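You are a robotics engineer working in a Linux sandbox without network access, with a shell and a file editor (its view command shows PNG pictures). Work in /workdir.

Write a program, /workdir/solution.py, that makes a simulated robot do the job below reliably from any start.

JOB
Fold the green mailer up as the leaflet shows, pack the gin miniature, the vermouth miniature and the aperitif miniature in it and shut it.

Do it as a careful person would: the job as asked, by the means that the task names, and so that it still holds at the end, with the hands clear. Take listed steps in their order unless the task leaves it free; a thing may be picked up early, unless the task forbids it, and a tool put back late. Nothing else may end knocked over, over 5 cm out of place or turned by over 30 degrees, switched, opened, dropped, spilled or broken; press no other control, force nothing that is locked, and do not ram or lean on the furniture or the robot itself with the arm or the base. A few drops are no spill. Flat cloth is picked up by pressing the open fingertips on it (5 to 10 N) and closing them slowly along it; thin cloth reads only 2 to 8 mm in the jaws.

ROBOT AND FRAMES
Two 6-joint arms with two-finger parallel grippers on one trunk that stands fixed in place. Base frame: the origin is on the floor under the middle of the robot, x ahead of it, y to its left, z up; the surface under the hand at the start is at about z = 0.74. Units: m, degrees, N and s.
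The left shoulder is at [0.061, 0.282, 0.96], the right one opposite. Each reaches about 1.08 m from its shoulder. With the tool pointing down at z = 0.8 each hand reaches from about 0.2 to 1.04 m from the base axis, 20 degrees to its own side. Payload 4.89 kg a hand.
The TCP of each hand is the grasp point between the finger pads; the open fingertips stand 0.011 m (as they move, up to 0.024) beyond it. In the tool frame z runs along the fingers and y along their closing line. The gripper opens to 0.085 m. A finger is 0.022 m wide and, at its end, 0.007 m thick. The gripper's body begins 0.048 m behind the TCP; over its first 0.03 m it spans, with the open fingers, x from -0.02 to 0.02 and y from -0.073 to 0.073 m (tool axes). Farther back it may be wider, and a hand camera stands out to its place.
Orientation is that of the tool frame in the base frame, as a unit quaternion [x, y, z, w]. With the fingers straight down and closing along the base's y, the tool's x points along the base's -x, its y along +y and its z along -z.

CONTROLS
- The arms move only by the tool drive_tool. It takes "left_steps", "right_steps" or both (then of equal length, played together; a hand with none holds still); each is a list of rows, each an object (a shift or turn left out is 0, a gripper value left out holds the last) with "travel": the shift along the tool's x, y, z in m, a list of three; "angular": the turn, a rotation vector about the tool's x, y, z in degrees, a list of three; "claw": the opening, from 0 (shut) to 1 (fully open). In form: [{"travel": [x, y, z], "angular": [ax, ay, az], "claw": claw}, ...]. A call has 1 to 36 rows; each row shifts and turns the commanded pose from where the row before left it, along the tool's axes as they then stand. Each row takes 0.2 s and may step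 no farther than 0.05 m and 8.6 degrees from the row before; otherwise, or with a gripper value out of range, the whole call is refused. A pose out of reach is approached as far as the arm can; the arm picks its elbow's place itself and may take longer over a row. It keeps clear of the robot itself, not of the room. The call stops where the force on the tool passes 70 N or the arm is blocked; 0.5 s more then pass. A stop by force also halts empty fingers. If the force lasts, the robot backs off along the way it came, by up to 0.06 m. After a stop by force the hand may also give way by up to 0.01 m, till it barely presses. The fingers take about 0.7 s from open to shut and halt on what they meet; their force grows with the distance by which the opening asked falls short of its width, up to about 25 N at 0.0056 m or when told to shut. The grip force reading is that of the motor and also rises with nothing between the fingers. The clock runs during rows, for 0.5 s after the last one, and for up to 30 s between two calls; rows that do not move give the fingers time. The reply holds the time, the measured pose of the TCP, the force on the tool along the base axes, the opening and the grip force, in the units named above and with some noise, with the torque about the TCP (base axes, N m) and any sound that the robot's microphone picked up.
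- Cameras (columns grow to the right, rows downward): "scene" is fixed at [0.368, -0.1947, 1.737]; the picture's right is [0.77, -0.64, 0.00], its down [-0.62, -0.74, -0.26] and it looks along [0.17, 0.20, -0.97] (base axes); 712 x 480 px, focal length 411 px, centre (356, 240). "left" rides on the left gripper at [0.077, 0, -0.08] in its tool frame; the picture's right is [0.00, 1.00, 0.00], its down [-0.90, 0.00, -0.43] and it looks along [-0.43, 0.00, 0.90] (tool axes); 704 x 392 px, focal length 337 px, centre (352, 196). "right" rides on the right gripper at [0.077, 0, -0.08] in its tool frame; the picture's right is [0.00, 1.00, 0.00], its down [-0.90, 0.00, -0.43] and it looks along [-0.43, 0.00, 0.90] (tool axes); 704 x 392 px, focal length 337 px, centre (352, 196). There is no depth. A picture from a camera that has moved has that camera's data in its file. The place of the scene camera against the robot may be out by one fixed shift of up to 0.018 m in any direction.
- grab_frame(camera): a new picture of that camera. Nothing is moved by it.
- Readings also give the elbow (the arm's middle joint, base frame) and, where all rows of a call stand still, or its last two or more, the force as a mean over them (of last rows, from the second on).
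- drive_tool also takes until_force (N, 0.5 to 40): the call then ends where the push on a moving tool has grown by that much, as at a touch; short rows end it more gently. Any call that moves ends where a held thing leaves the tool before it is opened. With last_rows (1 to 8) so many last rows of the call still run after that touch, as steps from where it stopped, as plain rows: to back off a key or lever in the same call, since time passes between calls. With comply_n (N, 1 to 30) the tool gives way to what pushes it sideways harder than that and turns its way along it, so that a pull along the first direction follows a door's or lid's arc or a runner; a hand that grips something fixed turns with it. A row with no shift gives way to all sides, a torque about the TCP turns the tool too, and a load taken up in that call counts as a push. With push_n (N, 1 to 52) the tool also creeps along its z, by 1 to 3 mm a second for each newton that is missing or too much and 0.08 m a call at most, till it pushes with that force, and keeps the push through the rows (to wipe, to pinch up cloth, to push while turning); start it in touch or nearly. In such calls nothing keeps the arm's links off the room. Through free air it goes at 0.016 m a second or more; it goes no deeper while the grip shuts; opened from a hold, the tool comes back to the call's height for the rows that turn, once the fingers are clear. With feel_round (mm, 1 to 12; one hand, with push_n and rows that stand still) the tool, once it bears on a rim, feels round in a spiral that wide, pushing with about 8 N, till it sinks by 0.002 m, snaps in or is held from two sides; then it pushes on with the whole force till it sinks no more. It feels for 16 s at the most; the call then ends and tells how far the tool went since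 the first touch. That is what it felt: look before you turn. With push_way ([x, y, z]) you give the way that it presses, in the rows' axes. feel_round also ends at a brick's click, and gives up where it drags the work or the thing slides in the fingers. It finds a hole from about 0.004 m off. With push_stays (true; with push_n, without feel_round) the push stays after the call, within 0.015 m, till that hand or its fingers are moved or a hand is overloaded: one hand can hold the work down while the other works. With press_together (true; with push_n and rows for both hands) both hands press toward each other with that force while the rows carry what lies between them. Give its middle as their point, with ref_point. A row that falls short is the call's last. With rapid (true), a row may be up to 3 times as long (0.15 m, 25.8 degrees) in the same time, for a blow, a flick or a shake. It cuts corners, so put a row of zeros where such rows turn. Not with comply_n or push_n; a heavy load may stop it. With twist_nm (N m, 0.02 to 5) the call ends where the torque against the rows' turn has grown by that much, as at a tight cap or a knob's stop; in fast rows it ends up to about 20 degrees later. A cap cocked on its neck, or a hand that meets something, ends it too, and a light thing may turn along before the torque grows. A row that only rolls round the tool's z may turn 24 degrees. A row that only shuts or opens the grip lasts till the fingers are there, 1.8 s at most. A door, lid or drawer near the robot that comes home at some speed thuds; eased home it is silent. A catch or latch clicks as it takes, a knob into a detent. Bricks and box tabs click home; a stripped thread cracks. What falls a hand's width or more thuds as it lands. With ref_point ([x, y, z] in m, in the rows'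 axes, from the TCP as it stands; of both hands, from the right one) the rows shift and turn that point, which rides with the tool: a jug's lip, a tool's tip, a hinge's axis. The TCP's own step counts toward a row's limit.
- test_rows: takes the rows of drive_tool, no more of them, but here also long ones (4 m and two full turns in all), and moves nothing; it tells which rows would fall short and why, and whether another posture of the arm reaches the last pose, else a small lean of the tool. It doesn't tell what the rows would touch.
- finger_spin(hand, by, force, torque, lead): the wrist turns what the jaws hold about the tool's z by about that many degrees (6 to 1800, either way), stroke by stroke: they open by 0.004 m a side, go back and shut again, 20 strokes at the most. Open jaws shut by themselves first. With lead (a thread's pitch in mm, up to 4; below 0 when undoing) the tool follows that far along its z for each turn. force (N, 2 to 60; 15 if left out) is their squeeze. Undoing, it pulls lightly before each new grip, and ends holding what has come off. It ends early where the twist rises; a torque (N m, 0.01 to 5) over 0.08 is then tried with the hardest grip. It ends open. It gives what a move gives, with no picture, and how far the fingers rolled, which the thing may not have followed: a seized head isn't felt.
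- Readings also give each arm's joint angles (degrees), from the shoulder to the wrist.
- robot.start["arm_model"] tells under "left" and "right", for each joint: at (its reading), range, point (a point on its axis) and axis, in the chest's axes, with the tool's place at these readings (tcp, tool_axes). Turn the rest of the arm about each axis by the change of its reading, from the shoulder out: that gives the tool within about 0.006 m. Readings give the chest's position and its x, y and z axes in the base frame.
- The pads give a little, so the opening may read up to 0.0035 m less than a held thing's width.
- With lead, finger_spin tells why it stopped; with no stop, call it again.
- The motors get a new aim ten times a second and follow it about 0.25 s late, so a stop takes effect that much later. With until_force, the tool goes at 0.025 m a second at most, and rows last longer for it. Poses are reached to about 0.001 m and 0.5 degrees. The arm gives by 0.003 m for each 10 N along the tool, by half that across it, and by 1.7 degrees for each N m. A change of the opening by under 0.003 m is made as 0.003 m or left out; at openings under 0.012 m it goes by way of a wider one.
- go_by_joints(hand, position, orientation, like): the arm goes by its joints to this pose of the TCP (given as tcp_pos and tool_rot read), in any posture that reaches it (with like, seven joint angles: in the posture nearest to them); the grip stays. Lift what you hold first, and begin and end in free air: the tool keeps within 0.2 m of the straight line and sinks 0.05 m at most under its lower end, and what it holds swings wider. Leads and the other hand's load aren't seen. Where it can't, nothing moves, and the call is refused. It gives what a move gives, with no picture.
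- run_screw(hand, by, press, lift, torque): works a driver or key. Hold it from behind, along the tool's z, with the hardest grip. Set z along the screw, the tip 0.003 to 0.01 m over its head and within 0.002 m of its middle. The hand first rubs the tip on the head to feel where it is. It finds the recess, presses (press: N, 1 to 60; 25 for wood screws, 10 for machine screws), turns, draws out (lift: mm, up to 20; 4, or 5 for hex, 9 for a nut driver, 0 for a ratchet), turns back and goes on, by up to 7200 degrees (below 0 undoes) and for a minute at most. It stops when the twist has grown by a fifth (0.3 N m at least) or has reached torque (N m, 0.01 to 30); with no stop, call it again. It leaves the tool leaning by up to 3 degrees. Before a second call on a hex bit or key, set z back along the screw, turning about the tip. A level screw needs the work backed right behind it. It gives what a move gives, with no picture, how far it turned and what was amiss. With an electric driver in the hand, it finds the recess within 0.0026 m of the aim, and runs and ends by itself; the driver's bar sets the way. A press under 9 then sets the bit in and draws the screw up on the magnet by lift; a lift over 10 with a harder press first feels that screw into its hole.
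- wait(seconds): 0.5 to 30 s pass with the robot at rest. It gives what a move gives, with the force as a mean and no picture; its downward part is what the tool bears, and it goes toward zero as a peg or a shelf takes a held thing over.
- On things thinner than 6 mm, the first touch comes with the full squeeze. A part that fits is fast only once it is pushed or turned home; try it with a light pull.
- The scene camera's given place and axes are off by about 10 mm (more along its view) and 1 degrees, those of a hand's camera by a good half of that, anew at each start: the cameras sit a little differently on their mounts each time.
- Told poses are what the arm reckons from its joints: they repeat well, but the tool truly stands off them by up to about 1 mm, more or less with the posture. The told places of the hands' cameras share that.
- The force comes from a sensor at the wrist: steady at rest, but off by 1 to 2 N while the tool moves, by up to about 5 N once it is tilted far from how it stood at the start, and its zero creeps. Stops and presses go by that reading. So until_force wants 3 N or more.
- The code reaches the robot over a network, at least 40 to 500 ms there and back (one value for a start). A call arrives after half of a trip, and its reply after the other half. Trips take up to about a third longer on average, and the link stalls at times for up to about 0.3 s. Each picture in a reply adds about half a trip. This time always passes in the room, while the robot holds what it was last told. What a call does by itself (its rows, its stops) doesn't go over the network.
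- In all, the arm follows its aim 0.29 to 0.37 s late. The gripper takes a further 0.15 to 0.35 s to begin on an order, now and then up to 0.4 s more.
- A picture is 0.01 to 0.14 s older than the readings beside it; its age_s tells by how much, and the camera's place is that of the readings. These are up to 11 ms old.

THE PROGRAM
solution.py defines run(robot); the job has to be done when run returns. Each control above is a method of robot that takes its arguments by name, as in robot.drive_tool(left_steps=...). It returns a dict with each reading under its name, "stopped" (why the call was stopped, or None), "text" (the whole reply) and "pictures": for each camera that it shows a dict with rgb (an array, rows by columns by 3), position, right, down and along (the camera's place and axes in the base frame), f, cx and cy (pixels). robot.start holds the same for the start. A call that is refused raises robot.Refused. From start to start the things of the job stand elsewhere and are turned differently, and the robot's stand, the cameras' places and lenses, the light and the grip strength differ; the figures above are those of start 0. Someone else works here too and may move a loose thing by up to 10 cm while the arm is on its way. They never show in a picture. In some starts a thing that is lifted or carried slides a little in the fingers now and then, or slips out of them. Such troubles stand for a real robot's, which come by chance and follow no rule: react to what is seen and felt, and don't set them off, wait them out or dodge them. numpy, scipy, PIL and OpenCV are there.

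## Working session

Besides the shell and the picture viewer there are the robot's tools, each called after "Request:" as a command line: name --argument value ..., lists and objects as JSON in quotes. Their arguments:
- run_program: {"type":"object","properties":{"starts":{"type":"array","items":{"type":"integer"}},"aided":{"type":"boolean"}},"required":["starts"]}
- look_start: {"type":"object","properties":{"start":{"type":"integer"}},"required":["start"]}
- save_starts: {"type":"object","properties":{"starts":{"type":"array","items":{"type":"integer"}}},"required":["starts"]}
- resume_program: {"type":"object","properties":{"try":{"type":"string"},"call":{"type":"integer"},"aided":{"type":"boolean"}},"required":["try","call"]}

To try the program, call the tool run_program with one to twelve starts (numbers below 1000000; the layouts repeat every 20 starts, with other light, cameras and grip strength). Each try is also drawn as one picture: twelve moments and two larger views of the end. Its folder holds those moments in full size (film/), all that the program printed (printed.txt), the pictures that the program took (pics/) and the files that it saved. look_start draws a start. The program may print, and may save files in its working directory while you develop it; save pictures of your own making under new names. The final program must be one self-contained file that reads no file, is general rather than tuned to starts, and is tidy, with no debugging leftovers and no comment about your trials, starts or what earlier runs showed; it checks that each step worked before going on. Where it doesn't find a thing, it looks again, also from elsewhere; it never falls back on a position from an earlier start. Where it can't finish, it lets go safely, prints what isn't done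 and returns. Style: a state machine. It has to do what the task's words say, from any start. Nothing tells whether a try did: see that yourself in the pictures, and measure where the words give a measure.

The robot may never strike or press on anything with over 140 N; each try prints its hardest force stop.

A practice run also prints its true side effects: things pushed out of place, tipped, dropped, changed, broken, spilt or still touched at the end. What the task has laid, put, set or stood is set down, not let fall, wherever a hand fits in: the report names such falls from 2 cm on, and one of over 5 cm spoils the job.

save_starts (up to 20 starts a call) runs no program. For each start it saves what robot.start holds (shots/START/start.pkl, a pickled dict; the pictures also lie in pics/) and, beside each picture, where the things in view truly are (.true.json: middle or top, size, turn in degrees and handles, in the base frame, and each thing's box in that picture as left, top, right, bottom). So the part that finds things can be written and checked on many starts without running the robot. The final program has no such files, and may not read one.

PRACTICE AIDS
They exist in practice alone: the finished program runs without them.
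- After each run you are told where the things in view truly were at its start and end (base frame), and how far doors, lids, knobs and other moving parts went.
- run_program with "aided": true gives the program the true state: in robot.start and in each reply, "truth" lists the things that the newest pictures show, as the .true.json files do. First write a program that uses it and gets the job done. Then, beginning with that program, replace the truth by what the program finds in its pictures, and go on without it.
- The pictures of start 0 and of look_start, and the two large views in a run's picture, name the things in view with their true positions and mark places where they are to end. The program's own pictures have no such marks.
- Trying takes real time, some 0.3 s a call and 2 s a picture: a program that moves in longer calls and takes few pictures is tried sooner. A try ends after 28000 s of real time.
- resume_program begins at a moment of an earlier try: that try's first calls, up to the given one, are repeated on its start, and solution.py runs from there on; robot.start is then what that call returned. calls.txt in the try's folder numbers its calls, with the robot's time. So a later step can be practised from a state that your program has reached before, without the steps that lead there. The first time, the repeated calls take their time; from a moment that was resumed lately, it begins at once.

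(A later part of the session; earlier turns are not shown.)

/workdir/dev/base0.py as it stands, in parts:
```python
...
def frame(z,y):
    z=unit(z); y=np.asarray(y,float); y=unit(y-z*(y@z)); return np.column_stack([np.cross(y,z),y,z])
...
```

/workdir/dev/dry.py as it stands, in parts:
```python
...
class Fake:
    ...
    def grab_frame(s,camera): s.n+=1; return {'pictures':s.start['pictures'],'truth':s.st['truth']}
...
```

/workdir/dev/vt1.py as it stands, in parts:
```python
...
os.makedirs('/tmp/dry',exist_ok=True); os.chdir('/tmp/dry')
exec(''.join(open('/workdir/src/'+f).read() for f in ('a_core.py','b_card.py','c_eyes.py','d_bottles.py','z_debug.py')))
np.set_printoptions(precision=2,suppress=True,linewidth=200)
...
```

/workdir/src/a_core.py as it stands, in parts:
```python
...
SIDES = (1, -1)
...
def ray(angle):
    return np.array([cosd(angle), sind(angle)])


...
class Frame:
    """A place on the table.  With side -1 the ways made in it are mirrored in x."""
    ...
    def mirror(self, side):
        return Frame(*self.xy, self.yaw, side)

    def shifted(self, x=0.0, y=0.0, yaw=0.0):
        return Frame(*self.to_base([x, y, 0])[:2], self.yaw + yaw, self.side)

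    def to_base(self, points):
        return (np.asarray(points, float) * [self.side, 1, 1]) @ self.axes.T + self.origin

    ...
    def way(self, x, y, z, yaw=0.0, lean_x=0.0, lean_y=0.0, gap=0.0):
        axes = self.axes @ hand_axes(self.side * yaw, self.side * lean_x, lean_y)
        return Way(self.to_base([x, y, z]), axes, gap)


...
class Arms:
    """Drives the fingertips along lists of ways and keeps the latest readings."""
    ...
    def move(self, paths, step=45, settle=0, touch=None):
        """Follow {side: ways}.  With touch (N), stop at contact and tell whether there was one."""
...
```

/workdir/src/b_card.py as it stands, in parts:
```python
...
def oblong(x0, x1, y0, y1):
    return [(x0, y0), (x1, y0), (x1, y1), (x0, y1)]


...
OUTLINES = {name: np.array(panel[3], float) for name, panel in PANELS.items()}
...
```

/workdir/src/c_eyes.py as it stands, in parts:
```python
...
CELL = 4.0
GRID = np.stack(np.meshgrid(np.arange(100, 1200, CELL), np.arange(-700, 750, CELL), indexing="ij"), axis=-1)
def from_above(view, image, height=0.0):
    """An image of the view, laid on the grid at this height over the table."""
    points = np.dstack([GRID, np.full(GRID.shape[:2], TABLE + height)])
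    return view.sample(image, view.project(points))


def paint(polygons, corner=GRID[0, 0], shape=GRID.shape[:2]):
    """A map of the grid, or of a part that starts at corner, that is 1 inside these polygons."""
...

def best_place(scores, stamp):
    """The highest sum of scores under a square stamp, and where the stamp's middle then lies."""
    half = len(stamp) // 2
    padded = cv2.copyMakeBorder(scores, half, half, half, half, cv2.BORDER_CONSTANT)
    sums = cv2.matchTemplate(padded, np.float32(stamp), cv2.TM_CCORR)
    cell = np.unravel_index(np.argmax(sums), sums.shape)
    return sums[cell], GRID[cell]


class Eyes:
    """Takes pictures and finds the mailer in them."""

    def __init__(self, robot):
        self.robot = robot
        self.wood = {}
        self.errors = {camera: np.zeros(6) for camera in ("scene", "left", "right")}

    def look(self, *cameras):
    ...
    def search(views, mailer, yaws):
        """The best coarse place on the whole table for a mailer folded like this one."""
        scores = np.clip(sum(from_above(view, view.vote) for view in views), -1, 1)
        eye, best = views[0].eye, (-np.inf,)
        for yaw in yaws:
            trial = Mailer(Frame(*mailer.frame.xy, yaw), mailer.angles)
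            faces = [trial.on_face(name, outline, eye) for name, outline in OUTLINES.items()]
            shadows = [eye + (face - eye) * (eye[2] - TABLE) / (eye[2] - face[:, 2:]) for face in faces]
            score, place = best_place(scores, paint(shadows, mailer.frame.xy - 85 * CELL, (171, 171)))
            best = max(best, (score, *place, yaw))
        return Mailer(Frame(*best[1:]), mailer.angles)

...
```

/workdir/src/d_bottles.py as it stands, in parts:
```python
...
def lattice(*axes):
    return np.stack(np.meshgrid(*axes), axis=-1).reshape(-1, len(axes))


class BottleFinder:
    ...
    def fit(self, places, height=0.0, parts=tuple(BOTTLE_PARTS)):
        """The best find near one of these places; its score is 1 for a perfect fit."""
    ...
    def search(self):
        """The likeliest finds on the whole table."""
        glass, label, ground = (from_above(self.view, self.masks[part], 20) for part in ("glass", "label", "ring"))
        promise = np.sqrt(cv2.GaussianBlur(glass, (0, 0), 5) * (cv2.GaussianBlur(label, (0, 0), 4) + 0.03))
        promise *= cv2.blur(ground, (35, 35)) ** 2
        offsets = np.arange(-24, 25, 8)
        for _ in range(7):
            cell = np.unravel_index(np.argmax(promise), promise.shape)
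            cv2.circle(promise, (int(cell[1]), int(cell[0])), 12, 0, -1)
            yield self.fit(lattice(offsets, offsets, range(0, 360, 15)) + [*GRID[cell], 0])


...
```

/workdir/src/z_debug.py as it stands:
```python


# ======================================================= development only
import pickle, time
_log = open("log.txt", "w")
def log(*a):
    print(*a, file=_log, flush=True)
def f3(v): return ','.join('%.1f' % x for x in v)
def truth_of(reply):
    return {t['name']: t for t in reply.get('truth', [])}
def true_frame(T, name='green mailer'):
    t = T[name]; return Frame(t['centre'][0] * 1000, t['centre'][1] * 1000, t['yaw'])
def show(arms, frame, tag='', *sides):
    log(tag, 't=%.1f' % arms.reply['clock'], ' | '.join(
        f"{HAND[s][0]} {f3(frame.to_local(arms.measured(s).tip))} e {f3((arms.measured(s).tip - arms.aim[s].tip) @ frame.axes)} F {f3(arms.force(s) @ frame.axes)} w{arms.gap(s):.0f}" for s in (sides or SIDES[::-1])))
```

```bash
cd /workdir && python - <<'E'
s=open('src/c_eyes.py').read()
old=s[s.index("def best_place("):s.index("class Eyes:")]
new='''def stamp(polygons):
    """A small map of polygons that are given round the origin."""
    return paint(polygons, np.array([-85, -85]) * CELL, (171, 171))


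def under(scores, pattern):
    """For each cell of the grid, the sum of scores under a stamp whose origin lies there."""
    return cv2.filter2D(np.float32(scores), -1, np.float32(pattern), borderType=cv2.BORDER_CONSTANT)


def peak(scores):
    """The highest of the grid's scores and its place."""
    cell = np.unravel_index(np.argmax(scores), scores.shape)
    return (scores[cell], *GRID[cell])


'''
s=s.replace(old,new)
s=s.replace('''            score, place = best_place(scores, paint(shadows, mailer.frame.xy - 85 * CELL, (171, 171)))
            best = max(best, (score, *place, yaw))
''','''            best = max(best, (*peak(under(scores, stamp([part - trial.frame.origin for part in shadows]))), yaw))
''')
open('src/c_eyes.py','w').write(s)
s=open('src/d_bottles.py').read()
s=s.replace('''            cell = np.unravel_index(np.argmax(promise), promise.shape)
            cv2.circle(promise, (int(cell[1]), int(cell[0])), 12, 0, -1)
            yield self.fit(lattice(offsets, offsets, range(0, 360, 15)) + [*GRID[cell], 0])
''','''            place = peak(promise)[1:]
            promise[np.linalg.norm(GRID - place, axis=2) < 48] = 0
            yield self.fit(lattice(offsets, offsets, range(0, 360, 15)) + [*place, 0])
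''')
open('src/d_bottles.py','w').write(s)
E
cat > src/e_room.py <<'E'


# ---------------------------------------------------------------- room on the table

MIDDLE = 57.0  # y of the flat blank's middle
WORK_ZONE = [oblong(-300, 300, -45, 45), oblong(-200, 200, -175, 315)]
SQUARE = -90.0  # the mailer's yaw when its front faces the robot


def placed(frame, polygons):
    return [frame.to_base(np.c_[polygon, np.zeros(len(polygon))]) for polygon in polygons]


def footprint(frame, margin):
    """The map of a miniature with a margin round it."""
    return paint(placed(frame, [oblong(-22 - margin, 22 + margin, -48 - margin, 48 + margin)]))


def slide_and_turn(start, goal, angle):
    """The frames of a blank whose middle slides to that of goal and which then turns by angle."""
    first, last = start.shifted(0, MIDDLE).xy, goal.shifted(0, MIDDLE).xy
    places = [(*xy, start.yaw) for xy in np.linspace(first, last, 2 + int(np.linalg.norm(last - first) / 25))]
    places += [(*last, start.yaw + part) for part in np.linspace(0, angle, 2 + int(abs(angle) / 6))[1:]]
    return [Frame(*place).shifted(0, -MIDDLE) for place in places]


class Room:
    """The part of the table that is bare but for the things of the job."""

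    def __init__(self, views, mailer, bottles):
        bare = np.max([from_above(view, view.table | view.card) for view in views], axis=0) > 0.5
        blank = paint(placed(mailer.frame, OUTLINES.values()))
        things = cv2.dilate(blank, np.ones((5, 5))) + sum(footprint(frame, 18) for frame in bottles.values())
        bare = cv2.morphologyEx(cv2.medianBlur(np.uint8(bare | (things > 0)), 3), cv2.MORPH_OPEN, np.ones((7, 7)))
        parts = cv2.connectedComponents(bare, connectivity=4)[1]
        bare = parts == np.median(parts[blank > 0])
        across = bare.any(axis=0) & ~blank.any(axis=0) & (abs(GRID[0, :, 1]) < 450)
        self.front = np.percentile(GRID[np.argmax(bare, axis=0)[across], 0, 0], 30)
        self.bare = bare & (GRID[..., 0] > self.front)

    def workplace(self):
        """A frame square to the robot and within its reach, with room to turn and fold the blank."""
        circle = [255 * ray(angle) + [0, MIDDLE] for angle in range(0, 360, 10)]
        zone = stamp(placed(Frame(0, 0, SQUARE), WORK_ZONE + [circle]))
        x, y = np.moveaxis(GRID, 2, 0)
        blocked = cv2.GaussianBlur(np.float32(~self.bare & (x > self.front + 25)), (0, 0), 2)
        cost = under(blocked, zone) + (abs(x - 550) + abs(y)) / 10
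        cost[(x < max(self.front + 75, 470)) | (x > 640) | (abs(y) > 90)] = np.inf
        return Frame(*peak(-cost)[1:], SQUARE)

    def parking(self, side, near, taken):
        """The nearest place with room for a miniature and the fingers of this hand, or None."""
        room = cv2.erode(np.uint8(self.bare & (taken == 0)), np.ones((31, 29)), borderValue=0)
        reach = np.linalg.norm(GRID - [60, -420 * side], axis=2)
        clearance = CELL * cv2.distanceTransform(room, cv2.DIST_L2, 3)
        cost = np.linalg.norm(GRID - near, axis=2) - 4 * np.minimum(clearance, 25)
        cost[(room == 0) | (reach < 400) | (reach > 870) | (GRID[..., 0] < 380)] = np.inf
        score, *place = peak(-cost)
        return place if np.isfinite(score) else None
E
cat > src/x_t.py <<'E'

def run(robot):
    A = Arms(robot); sets = []
    def grab(tag, cams=("scene", "left", "right")):
        S = {'tag': tag, 'pics': {}, 'truth': {}}
        for c in cams:
            r = robot.grab_frame(camera=c); S['pics'][c] = r['pictures'][c]; S['truth'].update(truth_of(r))
        sets.append(S); return S['truth']
    def both(F, *a, **k):
        A.move({s: [F.mirror(s).way(*a, **k)] for s in SIDES}, settle=1)
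    both(Frame(620, 0, -90), 380, -40, 330, 90, 12); T = grab('survey')
    B = true_frame(T).shifted(0, 57); F = Frame(max(B.xy[0], 540), B.xy[1], -90)
    both(F, 200, -190, 300, 15, 20, -10); grab('front')
    F = Frame(*B.xy, -90)
    both(F, 190, 0, 220, 120, 10, 0); grab('near')
    pickle.dump(sets, open('sets.pkl', 'wb'))
E
cat src/a_core.py src/z_debug.py src/x_t.py > solution.py; sed -i "s/'d_bottles.py','z_debug.py'/'d_bottles.py','e_room.py','z_debug.py'/" dev/vt1.py
```

```text
(no output)
```

Request:
run_program --starts '[1,2,3,4,6,10,11,12,13,15,16,19]' --aided true

```text
start 1: the program ran to its end; ended at 14 s after 13 calls; force stops 0; side effects: none; picture: runs/041_start1/film.png
truly, at the start (base frame, m): green mailer middle [0.494, 0.161, 0.742], turned -133.0 degrees; gin miniature middle [0.379, 0.333, 0.75], turned 76.0 degrees; green mailer inside top [0.497, 0.158, 0.743], turned -133.0 degrees; vermouth miniature middle [0.711, 0.367, 0.75], turned 73.0 degrees; aperitif miniature middle [0.414, -0.3, 0.75], turned 115.0 degrees; green mailer right lid wing middle [0.553, -0.041, 0.742], turned to -0.0 degrees (shut 90.0, open 0.0); green mailer right back ear middle [0.479, 0.015, 0.742], turned to -0.0 degrees (shut 90.0, open 0.0); green mailer lid middle [0.626, 0.036, 0.742], turned to -0.0 degrees (shut 90.0, open 0.0); green mailer tuck flap middle [0.688, -0.023, 0.741], turned to 0.0 degrees (shut 90.0, open 0.0); green mailer back wall middle [0.56, 0.098, 0.742], turned to 0.0 degrees (shut 90.0, open 0.0); green mailer right outer wall middle [0.407, 0.07, 0.742], turned to 0.0 degrees (shut 90.0, open 0.0); green mailer right wall top middle [0.383, 0.044, 0.742], turned to -0.0 degrees (shut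 90.0, open 0.0); green mailer left inner wall middle [0.629, 0.304, 0.742], turned to -0.0 degrees (shut 90.0, open 0.0); green mailer right inner wall middle [0.358, 0.018, 0.742], turned to -0.0 degrees (shut 90.0, open 0.0); green mailer left lid wing middle [0.699, 0.113, 0.742], turned to -0.0 degrees (shut 90.0, open 0.0); green mailer left wall top middle [0.605, 0.279, 0.742], turned to -0.0 degrees (shut 90.0, open 0.0)
truly, at the end (base frame, m): green mailer middle [0.494, 0.161, 0.742], turned -133.0 degrees; gin miniature middle [0.379, 0.333, 0.75], turned 76.0 degrees; green mailer inside top [0.497, 0.158, 0.743], turned -133.0 degrees; vermouth miniature middle [0.711, 0.367, 0.75], turned 73.0 degrees; aperitif miniature middle [0.414, -0.3, 0.75], turned 115.0 degrees; green mailer left front ear middle [0.508, 0.308, 0.742], turned to -0.0 degrees (shut 90.0, open 0.0); green mailer right lid wing middle [0.553, -0.041, 0.742], turned to -0.0 degrees (shut 90.0, open 0.0); green mailer left outer wall middle [0.58, 0.253, 0.742], turned to 0.0 degrees (shut 90.0, open 0.0); green mailer left wall top middle [0.605, 0.279, 0.742], turned to -0.0 degrees (shut 90.0, open 0.0); green mailer left inner wall middle [0.629, 0.304, 0.742], turned to -0.0 degrees (shut 90.0, open 0.0); green mailer right back ear middle [0.479, 0.015, 0.742], turned to -0.0 degrees (shut 90.0, open 0.0); green mailer lid middle [0.626, 0.036, 0.742], turned to -0.0 degrees (shut 90.0, open 0.0); green mailer front wall middle [0.428, 0.224, 0.742], turned to -0.0 degrees (shut 90.0, open 0.0); green mailer tuck flap middle [0.688, -0.023, 0.741], turned to 0.0 degrees (shut 90.0, open 0.0); green mailer left back ear middle [0.639, 0.184, 0.742], turned to -0.0 degrees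 (shut 90.0, open 0.0); green mailer back wall middle [0.56, 0.098, 0.742], turned to 0.0 degrees (shut 90.0, open 0.0)
truly, parts that move: green mailer right lid wing turns from 90 (shut) to 0 (open) degrees: -0 at the start, -0 to -0 on the way, -0 at the end; green mailer right back ear turns from 90 (shut) to 0 (open) degrees: -0 at the start, -0 to -0 on the way, -0 at the end; green mailer lid turns from 90 (shut) to 0 (open) degrees: -0 at the start, -0 to -0 on the way, -0 at the end; green mailer tuck flap turns from 90 (shut) to 0 (open) degrees: 0 at the start, 0 to 0 on the way, 0 at the end; green mailer back wall turns from 90 (shut) to 0 (open) degrees: 0 at the start, 0 to 0 on the way, 0 at the end; green mailer right outer wall turns from 90 (shut) to 0 (open) degrees: 0 at the start, 0 to 0 on the way, 0 at the end; green mailer right wall top turns from 90 (shut) to 0 (open) degrees: -0 at the start, -0 to -0 on the way, -0 at the end; green mailer left inner wall turns from 90 (shut) to 0 (open) degrees: -0 at the start, -0 to -0 on the way, -0 at the end

start 2: the program ran to its end; ended at 15 s after 13 calls; force stops 0; side effects: none; picture: runs/041_start2/film.png
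truly, at the start (base frame, m): green mailer middle [0.417, 0.079, 0.741], turned -77.0 degrees; gin miniature middle [0.483, 0.323, 0.75], turned -100.0 degrees; green mailer inside top [0.421, 0.08, 0.743], turned -77.0 degrees; vermouth miniature middle [0.692, 0.32, 0.75], turned 95.0 degrees; aperitif miniature middle [0.599, -0.225, 0.75], turned 140.0 degrees; green mailer right lid wing middle [0.618, 0.015, 0.741], turned to 0.0 degrees (shut 90.0, open 0.0); green mailer right back ear middle [0.531, -0.015, 0.741], turned to 0.0 degrees (shut 90.0, open 0.0); green mailer right inner wall middle [0.461, -0.114, 0.741], turned to 0.0 degrees (shut 90.0, open 0.0); mailer leaflet middle [0.894, -0.077, 0.873], turned -89.0 degrees; green mailer right wall top middle [0.453, -0.079, 0.741], turned to 0.0 degrees (shut 90.0, open 0.0); green mailer right outer wall middle [0.445, -0.044, 0.741], turned to -0.0 degrees (shut 90.0, open 0.0); green mailer lid middle [0.594, 0.119, 0.741], turned to -0.0 degrees (shut 90.0, open 0.0); green mailer back wall middle [0.507, 0.099, 0.741], turned to -0.0 degrees (shut 90.0, open 0.0); green mailer left inner wall middle [0.374, 0.271, 0.741], turned to 0.0 degrees (shut 90.0, open 0.0); green mailer tuck flap middle [0.678, 0.138, 0.741], turned to -0.0 degrees (shut 90.0, open 0.0); green mailer left back ear middle [0.48, 0.212, 0.741], turned to 0.0 degrees (shut 90.0, open 0.0)
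truly, at the end (base frame, m): green mailer middle [0.417, 0.079, 0.741], turned -77.0 degrees; gin miniature middle [0.483, 0.323, 0.75], turned -100.0 degrees; green mailer inside top [0.421, 0.08, 0.743], turned -77.0 degrees; vermouth miniature middle [0.692, 0.32, 0.75], turned 95.0 degrees; aperitif miniature middle [0.599, -0.225, 0.75], turned 140.0 degrees; green mailer right inner wall middle [0.461, -0.114, 0.741], turned to 0.0 degrees (shut 90.0, open 0.0); green mailer right wall top middle [0.453, -0.079, 0.741], turned to 0.0 degrees (shut 90.0, open 0.0); green mailer right outer wall middle [0.445, -0.044, 0.741], turned to -0.0 degrees (shut 90.0, open 0.0); green mailer left back ear middle [0.48, 0.212, 0.741], turned to 0.0 degrees (shut 90.0, open 0.0); green mailer left inner wall middle [0.374, 0.271, 0.741], turned to 0.0 degrees (shut 90.0, open 0.0); green mailer left wall top middle [0.382, 0.237, 0.741], turned to 0.0 degrees (shut 90.0, open 0.0); green mailer right back ear middle [0.531, -0.015, 0.741], turned to 0.0 degrees (shut 90.0, open 0.0); green mailer left lid wing middle [0.572, 0.222, 0.741], turned to 0.0 degrees (shut 90.0, open 0.0); green mailer left outer wall middle [0.39, 0.202, 0.741], turned to -0.0 degrees (shut 90.0, open 0.0); green mailer right front ear middle [0.355, -0.054, 0.741], turned to -0.0 degrees (shut 90.0, open 0.0); green mailer right lid wing middle [0.618, 0.015, 0.741], turned to 0.0 degrees (shut 90.0, open 0.0)
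truly, parts that move: green mailer right lid wing turns from 90 (shut) to 0 (open) degrees: 0 at the start, 0 to 0 on the way, 0 at the end; green mailer right back ear turns from 90 (shut) to 0 (open) degrees: 0 at the start, 0 to 0 on the way, 0 at the end; green mailer right inner wall turns from 90 (shut) to 0 (open) degrees: 0 at the start, 0 to 0 on the way, 0 at the end; green mailer right wall top turns from 90 (shut) to 0 (open) degrees: 0 at the start, 0 to 0 on the way, 0 at the end; green mailer right outer wall turns from 90 (shut) to 0 (open) degrees: -0 at the start, -0 to -0 on the way, -0 at the end; green mailer lid turns from 90 (shut) to 0 (open) degrees: -0 at the start, -0 to -0 on the way, -0 at the end; green mailer back wall turns from 90 (shut) to 0 (open) degrees: -0 at the start, -0 to -0 on the way, -0 at the end; green mailer left inner wall turns from 90 (shut) to 0 (open) degrees: 0 at the start, 0 to 0 on the way, 0 at the end

start 3: the program ran to its end; ended at 14 s after 13 calls; force stops 0; side effects: none; picture: runs/041_start3/film.png
truly, at the start (base frame, m): green mailer middle [0.505, -0.021, 0.742], turned -110.0 degrees; gin miniature middle [0.519, 0.224, 0.752], turned -88.0 degrees; green mailer inside top [0.509, -0.022, 0.743], turned -110.0 degrees; vermouth miniature middle [0.743, 0.168, 0.75], turned -28.0 degrees; aperitif miniature middle [0.635, -0.398, 0.75], turned 66.0 degrees; green mailer left inner wall middle [0.573, 0.164, 0.742], turned to -0.0 degrees (shut 90.0, open 0.0); green mailer left wall top middle [0.561, 0.131, 0.742], turned to -0.0 degrees (shut 90.0, open 0.0); green mailer left outer wall middle [0.549, 0.097, 0.742], turned to 0.0 degrees (shut 90.0, open 0.0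); green mailer left front ear middle [0.46, 0.119, 0.741], turned to -0.0 degrees (shut 90.0, open 0.0); green mailer right back ear middle [0.55, -0.161, 0.742], turned to -0.0 degrees (shut 90.0, open 0.0); green mailer right lid wing middle [0.64, -0.183, 0.742], turned to -0.0 degrees (shut 90.0, open 0.0); green mailer left back ear middle [0.63, 0.057, 0.742], turned to -0.0 degrees (shut 90.0, open 0.0); green mailer right inner wall middle [0.438, -0.206, 0.742], turned to -0.0 degrees (shut 90.0, open 0.0); green mailer right wall top middle [0.45, -0.173, 0.742], turned to -0.0 degrees (shut 90.0, open 0.0); copper tray middle [0.595, 0.445, 0.751], turned -90.0 degrees; green mailer right outer wall middle [0.462, -0.139, 0.742], turned to -0.0 degrees (shut 90.0, open 0.0)
truly, at the end (base frame, m): green mailer middle [0.505, -0.021, 0.742], turned -110.0 degrees; gin miniature middle [0.519, 0.224, 0.752], turned -88.0 degrees; green mailer inside top [0.509, -0.022, 0.743], turned -110.0 degrees; vermouth miniature middle [0.743, 0.168, 0.75], turned -28.0 degrees; aperitif miniature middle [0.635, -0.398, 0.75], turned 66.0 degrees; green mailer left inner wall middle [0.573, 0.164, 0.742], turned to -0.0 degrees (shut 90.0, open 0.0); green mailer left wall top middle [0.561, 0.131, 0.742], turned to -0.0 degrees (shut 90.0, open 0.0); green mailer left outer wall middle [0.549, 0.097, 0.742], turned to 0.0 degrees (shut 90.0, open 0.0); green mailer right back ear middle [0.55, -0.161, 0.742], turned to -0.0 degrees (shut 90.0, open 0.0); green mailer right lid wing middle [0.64, -0.183, 0.742], turned to -0.0 degrees (shut 90.0, open 0.0); green mailer left front ear middle [0.46, 0.119, 0.741], turned to -0.0 degrees (shut 90.0, open 0.0); green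 mailer left back ear middle [0.63, 0.057, 0.742], turned to -0.0 degrees (shut 90.0, open 0.0); green mailer right inner wall middle [0.438, -0.206, 0.742], turned to -0.0 degrees (shut 90.0, open 0.0); green mailer right wall top middle [0.45, -0.173, 0.742], turned to -0.0 degrees (shut 90.0, open 0.0); green mailer right outer wall middle [0.462, -0.139, 0.742], turned to -0.0 degrees (shut 90.0, open 0.0); green mailer back wall middle [0.591, -0.052, 0.742], turned to -0.0 degrees (shut 90.0, open 0.0)
truly, parts that move: green mailer left inner wall turns from 90 (shut) to 0 (open) degrees: -0 at the start, -0 to -0 on the way, -0 at the end; green mailer left wall top turns from 90 (shut) to 0 (open) degrees: -0 at the start, -0 to -0 on the way, -0 at the end; green mailer left outer wall turns from 90 (shut) to 0 (open) degrees: 0 at the start, 0 to 0 on the way, 0 at the end; green mailer left front ear turns from 90 (shut) to 0 (open) degrees: -0 at the start, -0 to -0 on the way, -0 at the end; green mailer right back ear turns from 90 (shut) to 0 (open) degrees: -0 at the start, -0 to -0 on the way, -0 at the end; green mailer right lid wing turns from 90 (shut) to 0 (open) degrees: -0 at the start, -0 to -0 on the way, -0 at the end; green mailer left back ear turns from 90 (shut) to 0 (open) degrees: -0 at the start, -0 to -0 on the way, -0 at the end; green mailer right inner wall turns from 90 (shut) to 0 (open) degrees: -0 at the start, -0 to -0 on the way, -0 at the end

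start 4: the program ran to its end; ended at 12 s after 13 calls; force stops 0; side effects: none; picture: runs/041_start4/film.png
truly, at the start (base frame, m): green mailer middle [0.572, 0.037, 0.742], turned 39.0 degrees; gin miniature middle [0.445, 0.37, 0.75], turned 98.0 degrees; green mailer inside top [0.57, 0.04, 0.743], turned 39.0 degrees; vermouth miniature middle [0.657, 0.295, 0.75], turned 10.0 degrees; aperitif miniature middle [0.556, -0.213, 0.75], turned 114.0 degrees; green mailer left front ear middle [0.538, -0.107, 0.742], turned to -0.0 degrees (shut 90.0, open 0.0); green mailer left outer wall middle [0.474, -0.043, 0.742], turned to 0.0 degrees (shut 90.0, open 0.0); green mailer left wall top middle [0.446, -0.065, 0.742], turned to -0.0 degrees (shut 90.0, open 0.0); green mailer front wall middle [0.629, -0.034, 0.742], turned to -0.0 degrees (shut 90.0, open 0.0); green mailer left inner wall middle [0.419, -0.087, 0.742], turned to -0.0 degrees (shut 90.0, open 0.0); green mailer left back ear middle [0.425, 0.034, 0.742], turned to -0.0 degrees (shut 90.0, open 0.0); green mailer back wall middle [0.514, 0.108, 0.742], turned to 0.0 degrees (shut 90.0, open 0.0); green mailer right front ear middle [0.719, 0.04, 0.742], turned to -0.0 degrees (shut 90.0, open 0.0); green mailer right outer wall middle [0.67, 0.116, 0.742], turned to 0.0 degrees (shut 90.0, open 0.0); copper tray middle [0.545, 0.595, 0.751], turned -90.0 degrees; green mailer right lid wing middle [0.54, 0.245, 0.742], turned to -0.0 degrees (shut 90.0, open 0.0)
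truly, at the end (base frame, m): green mailer middle [0.572, 0.037, 0.742], turned 39.0 degrees; gin miniature middle [0.445, 0.37, 0.75], turned 98.0 degrees; green mailer inside top [0.57, 0.04, 0.743], turned 39.0 degrees; vermouth miniature middle [0.657, 0.295, 0.75], turned 10.0 degrees; aperitif miniature middle [0.556, -0.213, 0.75], turned 114.0 degrees; green mailer left front ear middle [0.538, -0.107, 0.742], turned to -0.0 degrees (shut 90.0, open 0.0); green mailer right lid wing middle [0.54, 0.245, 0.742], turned to -0.0 degrees (shut 90.0, open 0.0); green mailer left outer wall middle [0.474, -0.043, 0.742], turned to 0.0 degrees (shut 90.0, open 0.0); green mailer left wall top middle [0.446, -0.065, 0.742], turned to -0.0 degrees (shut 90.0, open 0.0); green mailer right back ear middle [0.606, 0.18, 0.742], turned to -0.0 degrees (shut 90.0, open 0.0); green mailer left inner wall middle [0.419, -0.087, 0.742], turned to -0.0 degrees (shut 90.0, open 0.0); green mailer front wall middle [0.629, -0.034, 0.742], turned to -0.0 degrees (shut 90.0, open 0.0); green mailer lid middle [0.458, 0.178, 0.742], turned to -0.0 degrees (shut 90.0, open 0.0); green mailer tuck flap middle [0.404, 0.245, 0.741], turned to 0.0 degrees (shut 90.0, open 0.0); green mailer back wall middle [0.514, 0.108, 0.742], turned to 0.0 degrees (shut 90.0, open 0.0); green mailer left back ear middle [0.425, 0.034, 0.742], turned to -0.0 degrees (shut 90.0, open 0.0)
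truly, parts that move: green mailer left front ear turns from 90 (shut) to 0 (open) degrees: -0 at the start, -0 to -0 on the way, -0 at the end; green mailer left outer wall turns from 90 (shut) to 0 (open) degrees: 0 at the start, 0 to 0 on the way, 0 at the end; green mailer left wall top turns from 90 (shut) to 0 (open) degrees: -0 at the start, -0 to -0 on the way, -0 at the end; green mailer front wall turns from 90 (shut) to 0 (open) degrees: -0 at the start, -0 to -0 on the way, -0 at the end; green mailer left inner wall turns from 90 (shut) to 0 (open) degrees: -0 at the start, -0 to -0 on the way, -0 at the end; green mailer left back ear turns from 90 (shut) to 0 (open) degrees: -0 at the start, -0 to -0 on the way, -0 at the end; green mailer back wall turns from 90 (shut) to 0 (open) degrees: 0 at the start, 0 to 0 on the way, 0 at the end; green mailer right front ear turns from 90 (shut) to 0 (open) degrees: -0 at the start, -0 to -0 on the way, -0 at the end

start 6: the program ran to its end; ended at 14 s after 13 calls; force stops 0; side effects: none; picture: runs/041_start6/film.png
truly, at the start (base frame, m): green mailer middle [0.376, 0.09, 0.742], turned -92.0 degrees; gin miniature middle [0.466, 0.321, 0.751], turned 108.0 degrees; green mailer inside top [0.38, 0.09, 0.743], turned -92.0 degrees; vermouth miniature middle [0.626, 0.256, 0.75], turned 167.0 degrees; aperitif miniature middle [0.676, -0.292, 0.75], turned 174.0 degrees; green mailer right lid wing middle [0.554, -0.021, 0.741], turned to 0.0 degrees (shut 90.0, open 0.0); green mailer right back ear middle [0.462, -0.028, 0.742], turned to 0.0 degrees (shut 90.0, open 0.0); green mailer right inner wall middle [0.37, -0.107, 0.742], turned to -0.0 degrees (shut 90.0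, open 0.0); green mailer right wall top middle [0.371, -0.071, 0.742], turned to -0.0 degrees (shut 90.0, open 0.0); green mailer right outer wall middle [0.372, -0.036, 0.742], turned to -0.0 degrees (shut 90.0, open 0.0); green mailer left lid wing middle [0.561, 0.191, 0.741], turned to -0.0 degrees (shut 90.0, open 0.0); green mailer left back ear middle [0.469, 0.204, 0.741], turned to 0.0 degrees (shut 90.0, open 0.0); green mailer lid middle [0.557, 0.085, 0.741], turned to -0.0 degrees (shut 90.0, open 0.0); green mailer left inner wall middle [0.381, 0.287, 0.742], turned to 0.0 degrees (shut 90.0, open 0.0); green mailer back wall middle [0.467, 0.088, 0.741], turned to 0.0 degrees (shut 90.0, open 0.0); green mailer left wall top middle [0.38, 0.252, 0.742], turned to -0.0 degrees (shut 90.0, open 0.0)
truly, at the end (base frame, m): green mailer middle [0.376, 0.09, 0.742], turned -92.0 degrees; gin miniature middle [0.466, 0.321, 0.751], turned 108.0 degrees; green mailer inside top [0.38, 0.09, 0.743], turned -92.0 degrees; vermouth miniature middle [0.626, 0.256, 0.75], turned 167.0 degrees; aperitif miniature middle [0.676, -0.292, 0.75], turned 174.0 degrees; green mailer left inner wall middle [0.381, 0.287, 0.742], turned to 0.0 degrees (shut 90.0, open 0.0); green mailer left wall top middle [0.38, 0.252, 0.742], turned to -0.0 degrees (shut 90.0, open 0.0); green mailer right inner wall middle [0.37, -0.107, 0.742], turned to -0.0 degrees (shut 90.0, open 0.0); green mailer right wall top middle [0.371, -0.071, 0.742], turned to -0.0 degrees (shut 90.0, open 0.0); green mailer right back ear middle [0.462, -0.028, 0.742], turned to 0.0 degrees (shut 90.0, open 0.0); green mailer left outer wall middle [0.379, 0.216, 0.742], turned to 0.0 degrees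 (shut 90.0, open 0.0); green mailer left back ear middle [0.469, 0.204, 0.741], turned to 0.0 degrees (shut 90.0, open 0.0); green mailer right outer wall middle [0.372, -0.036, 0.742], turned to -0.0 degrees (shut 90.0, open 0.0); green mailer right lid wing middle [0.554, -0.021, 0.741], turned to 0.0 degrees (shut 90.0, open 0.0); green mailer left lid wing middle [0.561, 0.191, 0.741], turned to -0.0 degrees (shut 90.0, open 0.0); green mailer left front ear middle [0.289, 0.209, 0.742], turned to -0.0 degrees (shut 90.0, open 0.0)
truly, parts that move: green mailer right lid wing turns from 90 (shut) to 0 (open) degrees: 0 at the start, 0 to 0 on the way, 0 at the end; green mailer right back ear turns from 90 (shut) to 0 (open) degrees: 0 at the start, 0 to 0 on the way, 0 at the end; green mailer right inner wall turns from 90 (shut) to 0 (open) degrees: -0 at the start, -0 to -0 on the way, -0 at the end; green mailer right wall top turns from 90 (shut) to 0 (open) degrees: -0 at the start, -0 to -0 on the way, -0 at the end; green mailer right outer wall turns from 90 (shut) to 0 (open) degrees: -0 at the start, -0 to -0 on the way, -0 at the end; green mailer left lid wing turns from 90 (shut) to 0 (open) degrees: -0 at the start, -0 to -0 on the way, -0 at the end; green mailer left back ear turns from 90 (shut) to 0 (open) degrees: 0 at the start, 0 to 0 on the way, 0 at the end; green mailer lid turns from 90 (shut) to 0 (open) degrees: -0 at the start, -0 to -0 on the way, -0 at the end

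start 10: the program ran to its end; ended at 14 s after 13 calls; force stops 0; side effects: none; picture: runs/041_start10/film.png
truly, at the start (base frame, m): green mailer middle [0.58, 0.09, 0.741], turned -96.0 degrees; gin miniature middle [0.565, 0.43, 0.75], turned -80.0 degrees; green mailer inside top [0.584, 0.09, 0.743], turned -96.0 degrees; vermouth miniature middle [0.791, 0.345, 0.75], turned 176.0 degrees; aperitif miniature middle [0.692, -0.217, 0.75], turned -70.0 degrees; green mailer right inner wall middle [0.559, -0.106, 0.741], turned to 0.0 degrees (shut 90.0, open 0.0); green mailer right wall top middle [0.562, -0.071, 0.741], turned to 0.0 degrees (shut 90.0, open 0.0); green mailer right outer wall middle [0.566, -0.035, 0.741], turned to -0.0 degrees (shut 90.0, open 0.0); green mailer left inner wall middle [0.602, 0.286, 0.741], turned to 0.0 degrees (shut 90.0, open 0.0); green mailer right front ear middle [0.478, -0.015, 0.741], turned to -0.0 degrees (shut 90.0, open 0.0); green mailer right back ear middle [0.657, -0.035, 0.741], turned to 0.0 degrees (shut 90.0, open 0.0); green mailer left wall top middle [0.598, 0.251, 0.741], turned to 0.0 degrees (shut 90.0, open 0.0); green mailer left outer wall middle [0.594, 0.215, 0.741], turned to -0.0 degrees (shut 90.0, open 0.0); green mailer left front ear middle [0.503, 0.216, 0.741], turned to -0.0 degrees (shut 90.0, open 0.0); green mailer left back ear middle [0.682, 0.196, 0.741], turned to 0.0 degrees (shut 90.0, open 0.0); green mailer right lid wing middle [0.749, -0.035, 0.741], turned to 0.0 degrees (shut 90.0, open 0.0)
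truly, at the end (base frame, m): green mailer middle [0.58, 0.09, 0.741], turned -96.0 degrees; gin miniature middle [0.565, 0.43, 0.75], turned -80.0 degrees; green mailer inside top [0.584, 0.09, 0.743], turned -96.0 degrees; vermouth miniature middle [0.791, 0.345, 0.75], turned 176.0 degrees; aperitif miniature middle [0.692, -0.217, 0.75], turned -70.0 degrees; green mailer left inner wall middle [0.602, 0.286, 0.741], turned to 0.0 degrees (shut 90.0, open 0.0); green mailer left wall top middle [0.598, 0.251, 0.741], turned to 0.0 degrees (shut 90.0, open 0.0); green mailer left outer wall middle [0.594, 0.215, 0.741], turned to -0.0 degrees (shut 90.0, open 0.0); green mailer right back ear middle [0.657, -0.035, 0.741], turned to 0.0 degrees (shut 90.0, open 0.0); green mailer right inner wall middle [0.559, -0.106, 0.741], turned to 0.0 degrees (shut 90.0, open 0.0); green mailer right wall top middle [0.562, -0.071, 0.741], turned to 0.0 degrees (shut 90.0, open 0.0); green mailer left back ear middle [0.682, 0.196, 0.741], turned to 0.0 degrees (shut 90.0, open 0.0); green mailer right outer wall middle [0.566, -0.035, 0.741], turned to -0.0 degrees (shut 90.0, open 0.0); green mailer right lid wing middle [0.749, -0.035, 0.741], turned to 0.0 degrees (shut 90.0, open 0.0); green mailer left front ear middle [0.503, 0.216, 0.741], turned to -0.0 degrees (shut 90.0, open 0.0); green mailer left lid wing middle [0.773, 0.176, 0.741], turned to 0.0 degrees (shut 90.0, open 0.0)
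truly, parts that move: green mailer right inner wall turns from 90 (shut) to 0 (open) degrees: 0 at the start, 0 to 0 on the way, 0 at the end; green mailer right wall top turns from 90 (shut) to 0 (open) degrees: 0 at the start, 0 to 0 on the way, 0 at the end; green mailer right outer wall turns from 90 (shut) to 0 (open) degrees: -0 at the start, -0 to -0 on the way, -0 at the end; green mailer left inner wall turns from 90 (shut) to 0 (open) degrees: 0 at the start, 0 to 0 on the way, 0 at the end; green mailer right front ear turns from 90 (shut) to 0 (open) degrees: -0 at the start, -0 to -0 on the way, -0 at the end; green mailer right back ear turns from 90 (shut) to 0 (open) degrees: 0 at the start, 0 to 0 on the way, 0 at the end; green mailer left wall top turns from 90 (shut) to 0 (open) degrees: 0 at the start, 0 to 0 on the way, 0 at the end; green mailer left outer wall turns from 90 (shut) to 0 (open) degrees: -0 at the start, -0 to -0 on the way, -0 at the end

start 11: the program ran to its end; ended at 14 s after 13 calls; force stops 0; side effects: none; picture: runs/041_start11/film.png
truly, at the start (base frame, m): green mailer middle [0.548, 0.11, 0.742], turned -161.0 degrees; gin miniature middle [0.781, 0.408, 0.75], turned 16.0 degrees; green mailer inside top [0.549, 0.106, 0.743], turned -161.0 degrees; vermouth miniature middle [0.558, 0.327, 0.75], turned 172.0 degrees; aperitif miniature middle [0.505, -0.239, 0.75], turned 33.0 degrees; green mailer right lid wing middle [0.507, -0.097, 0.742], turned to 0.0 degrees (shut 90.0, open 0.0); green mailer lid middle [0.607, -0.062, 0.742], turned to -0.0 degrees (shut 90.0, open 0.0); green mailer tuck flap middle [0.635, -0.143, 0.742], turned to 0.0 degrees (shut 90.0, open 0.0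); green mailer right back ear middle [0.468, -0.013, 0.742], turned to -0.0 degrees (shut 90.0, open 0.0); green mailer back wall middle [0.578, 0.023, 0.742], turned to -0.1 degrees (shut 90.0, open 0.0); copper tray middle [0.595, 0.595, 0.751], turned -90.0 degrees; green mailer left lid wing middle [0.708, -0.028, 0.742], turned to -0.0 degrees (shut 90.0, open 0.0); green mailer right outer wall middle [0.429, 0.069, 0.742], turned to -0.1 degrees (shut 90.0, open 0.0); green mailer left back ear middle [0.687, 0.062, 0.742], turned to -0.0 degrees (shut 90.0, open 0.0); green mailer right wall top middle [0.395, 0.057, 0.742], turned to -0.0 degrees (shut 90.0, open 0.0); green mailer left front ear middle [0.629, 0.233, 0.742], turned to -0.0 degrees (shut 90.0, open 0.0)
truly, at the end (base frame, m): green mailer middle [0.548, 0.11, 0.742], turned -161.0 degrees; gin miniature middle [0.781, 0.408, 0.75], turned 16.0 degrees; green mailer inside top [0.549, 0.106, 0.743], turned -161.0 degrees; vermouth miniature middle [0.558, 0.327, 0.75], turned 172.0 degrees; aperitif miniature middle [0.505, -0.239, 0.75], turned 33.0 degrees; green mailer left front ear middle [0.629, 0.233, 0.742], turned to -0.0 degrees (shut 90.0, open 0.0); green mailer tuck flap middle [0.635, -0.143, 0.742], turned to 0.0 degrees (shut 90.0, open 0.0); green mailer front wall middle [0.518, 0.196, 0.742], turned to -0.0 degrees (shut 90.0, open 0.0); green mailer right lid wing middle [0.507, -0.097, 0.742], turned to 0.0 degrees (shut 90.0, open 0.0); green mailer lid middle [0.607, -0.062, 0.742], turned to -0.0 degrees (shut 90.0, open 0.0); green mailer left outer wall middle [0.667, 0.151, 0.742], turned to -0.0 degrees (shut 90.0, open 0.0); green mailer right back ear middle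 [0.468, -0.013, 0.742], turned to -0.0 degrees (shut 90.0, open 0.0); green mailer left wall top middle [0.701, 0.162, 0.742], turned to -0.0 degrees (shut 90.0, open 0.0); green mailer back wall middle [0.578, 0.023, 0.742], turned to -0.1 degrees (shut 90.0, open 0.0); green mailer left lid wing middle [0.708, -0.028, 0.742], turned to -0.0 degrees (shut 90.0, open 0.0); green mailer right front ear middle [0.409, 0.157, 0.742], turned to -0.0 degrees (shut 90.0, open 0.0)
truly, parts that move: green mailer right lid wing turns from 90 (shut) to 0 (open) degrees: 0 at the start, 0 to 0 on the way, 0 at the end; green mailer lid turns from 90 (shut) to 0 (open) degrees: -0 at the start, -0 to -0 on the way, -0 at the end; green mailer tuck flap turns from 90 (shut) to 0 (open) degrees: 0 at the start, 0 to 0 on the way, 0 at the end; green mailer right back ear turns from 90 (shut) to 0 (open) degrees: -0 at the start, -0 to -0 on the way, -0 at the end; green mailer back wall turns from 90 (shut) to 0 (open) degrees: -0.1 at the start, -0.1 to -0.1 on the way, -0.1 at the end; green mailer left lid wing turns from 90 (shut) to 0 (open) degrees: -0 at the start, -0 to -0 on the way, -0 at the end; green mailer right outer wall turns from 90 (shut) to 0 (open) degrees: -0.1 at the start, -0.1 to -0.1 on the way, -0.1 at the end; green mailer left back ear turns from 90 (shut) to 0 (open) degrees: -0 at the start, -0 to -0 on the way, -0 at the end

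start 12: the program ran to its end; ended at 14 s after 13 calls; force stops 0; side effects: none; picture: runs/041_start12/film.png
truly, at the start (base frame, m): green mailer middle [0.477, 0.023, 0.742], turned -103.0 degrees; gin miniature middle [0.665, 0.218, 0.75], turned -118.0 degrees; green mailer inside top [0.481, 0.022, 0.743], turned -103.0 degrees; vermouth miniature middle [0.55, 0.343, 0.75], turned -86.0 degrees; aperitif miniature middle [0.662, -0.169, 0.752], turned -109.0 degrees; green mailer right back ear middle [0.539, -0.111, 0.742], turned to -0.0 degrees (shut 90.0, open 0.0); green mailer right inner wall middle [0.433, -0.17, 0.742], turned to -0.0 degrees (shut 90.0, open 0.0); green mailer right wall top middle [0.44, -0.135, 0.742], turned to -0.0 degrees (shut 90.0, open 0.0); green mailer right outer wall middle [0.449, -0.1, 0.742], turned to -0.0 degrees (shut 90.0, open 0.0); green mailer left inner wall middle [0.521, 0.215, 0.742], turned to -0.0 degrees (shut 90.0, open 0.0); green mailer right lid wing middle [0.63, -0.122, 0.741], turned to -0.0 degrees (shut 90.0, open 0.0); copper tray middle [0.545, 0.545, 0.751], turned -90.0 degrees; green mailer left wall top middle [0.513, 0.18, 0.742], turned to -0.0 degrees (shut 90.0, open 0.0); green mailer back wall middle [0.566, 0.002, 0.742], turned to 0.0 degrees (shut 90.0, open 0.0); green mailer right front ear middle [0.363, -0.07, 0.742], turned to 0.0 degrees (shut 90.0, open 0.0); green mailer left outer wall middle [0.505, 0.145, 0.742], turned to -0.0 degrees (shut 90.0, open 0.0)
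truly, at the end (base frame, m): green mailer middle [0.477, 0.023, 0.742], turned -103.0 degrees; gin miniature middle [0.665, 0.218, 0.75], turned -118.0 degrees; green mailer inside top [0.481, 0.022, 0.743], turned -103.0 degrees; vermouth miniature middle [0.55, 0.343, 0.75], turned -86.0 degrees; aperitif miniature middle [0.662, -0.169, 0.752], turned -109.0 degrees; green mailer left inner wall middle [0.521, 0.215, 0.742], turned to -0.0 degrees (shut 90.0, open 0.0); green mailer left wall top middle [0.513, 0.18, 0.742], turned to -0.0 degrees (shut 90.0, open 0.0); green mailer left outer wall middle [0.505, 0.145, 0.742], turned to -0.0 degrees (shut 90.0, open 0.0); green mailer right back ear middle [0.539, -0.111, 0.742], turned to -0.0 degrees (shut 90.0, open 0.0); green mailer right inner wall middle [0.433, -0.17, 0.742], turned to -0.0 degrees (shut 90.0, open 0.0); green mailer left back ear middle [0.591, 0.116, 0.742], turned to -0.0 degrees (shut 90.0, open 0.0); green mailer right wall top middle [0.44, -0.135, 0.742], turned to -0.0 degrees (shut 90.0, open 0.0); green mailer right lid wing middle [0.63, -0.122, 0.741], turned to -0.0 degrees (shut 90.0, open 0.0); green mailer right outer wall middle [0.449, -0.1, 0.742], turned to -0.0 degrees (shut 90.0, open 0.0); green mailer left front ear middle [0.415, 0.156, 0.741], turned to 0.0 degrees (shut 90.0, open 0.0); green mailer left lid wing middle [0.678, 0.085, 0.742], turned to -0.0 degrees (shut 90.0, open 0.0)
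truly, parts that move: green mailer right back ear turns from 90 (shut) to 0 (open) degrees: -0 at the start, -0 to -0 on the way, -0 at the end; green mailer right inner wall turns from 90 (shut) to 0 (open) degrees: -0 at the start, -0 to -0 on the way, -0 at the end; green mailer right wall top turns from 90 (shut) to 0 (open) degrees: -0 at the start, -0 to -0 on the way, -0 at the end; green mailer right outer wall turns from 90 (shut) to 0 (open) degrees: -0 at the start, -0 to -0 on the way, -0 at the end; green mailer left inner wall turns from 90 (shut) to 0 (open) degrees: -0 at the start, -0 to -0 on the way, -0 at the end; green mailer right lid wing turns from 90 (shut) to 0 (open) degrees: -0 at the start, -0 to -0 on the way, -0 at the end; green mailer left wall top turns from 90 (shut) to 0 (open) degrees: -0 at the start, -0 to -0 on the way, -0 at the end; green mailer back wall turns from 90 (shut) to 0 (open) degrees: 0 at the start, 0 to 0 on the way, 0 at the end

start 13: the program ran to its end; ended at 15 s after 13 calls; force stops 0; side effects: none; picture: runs/041_start13/film.png
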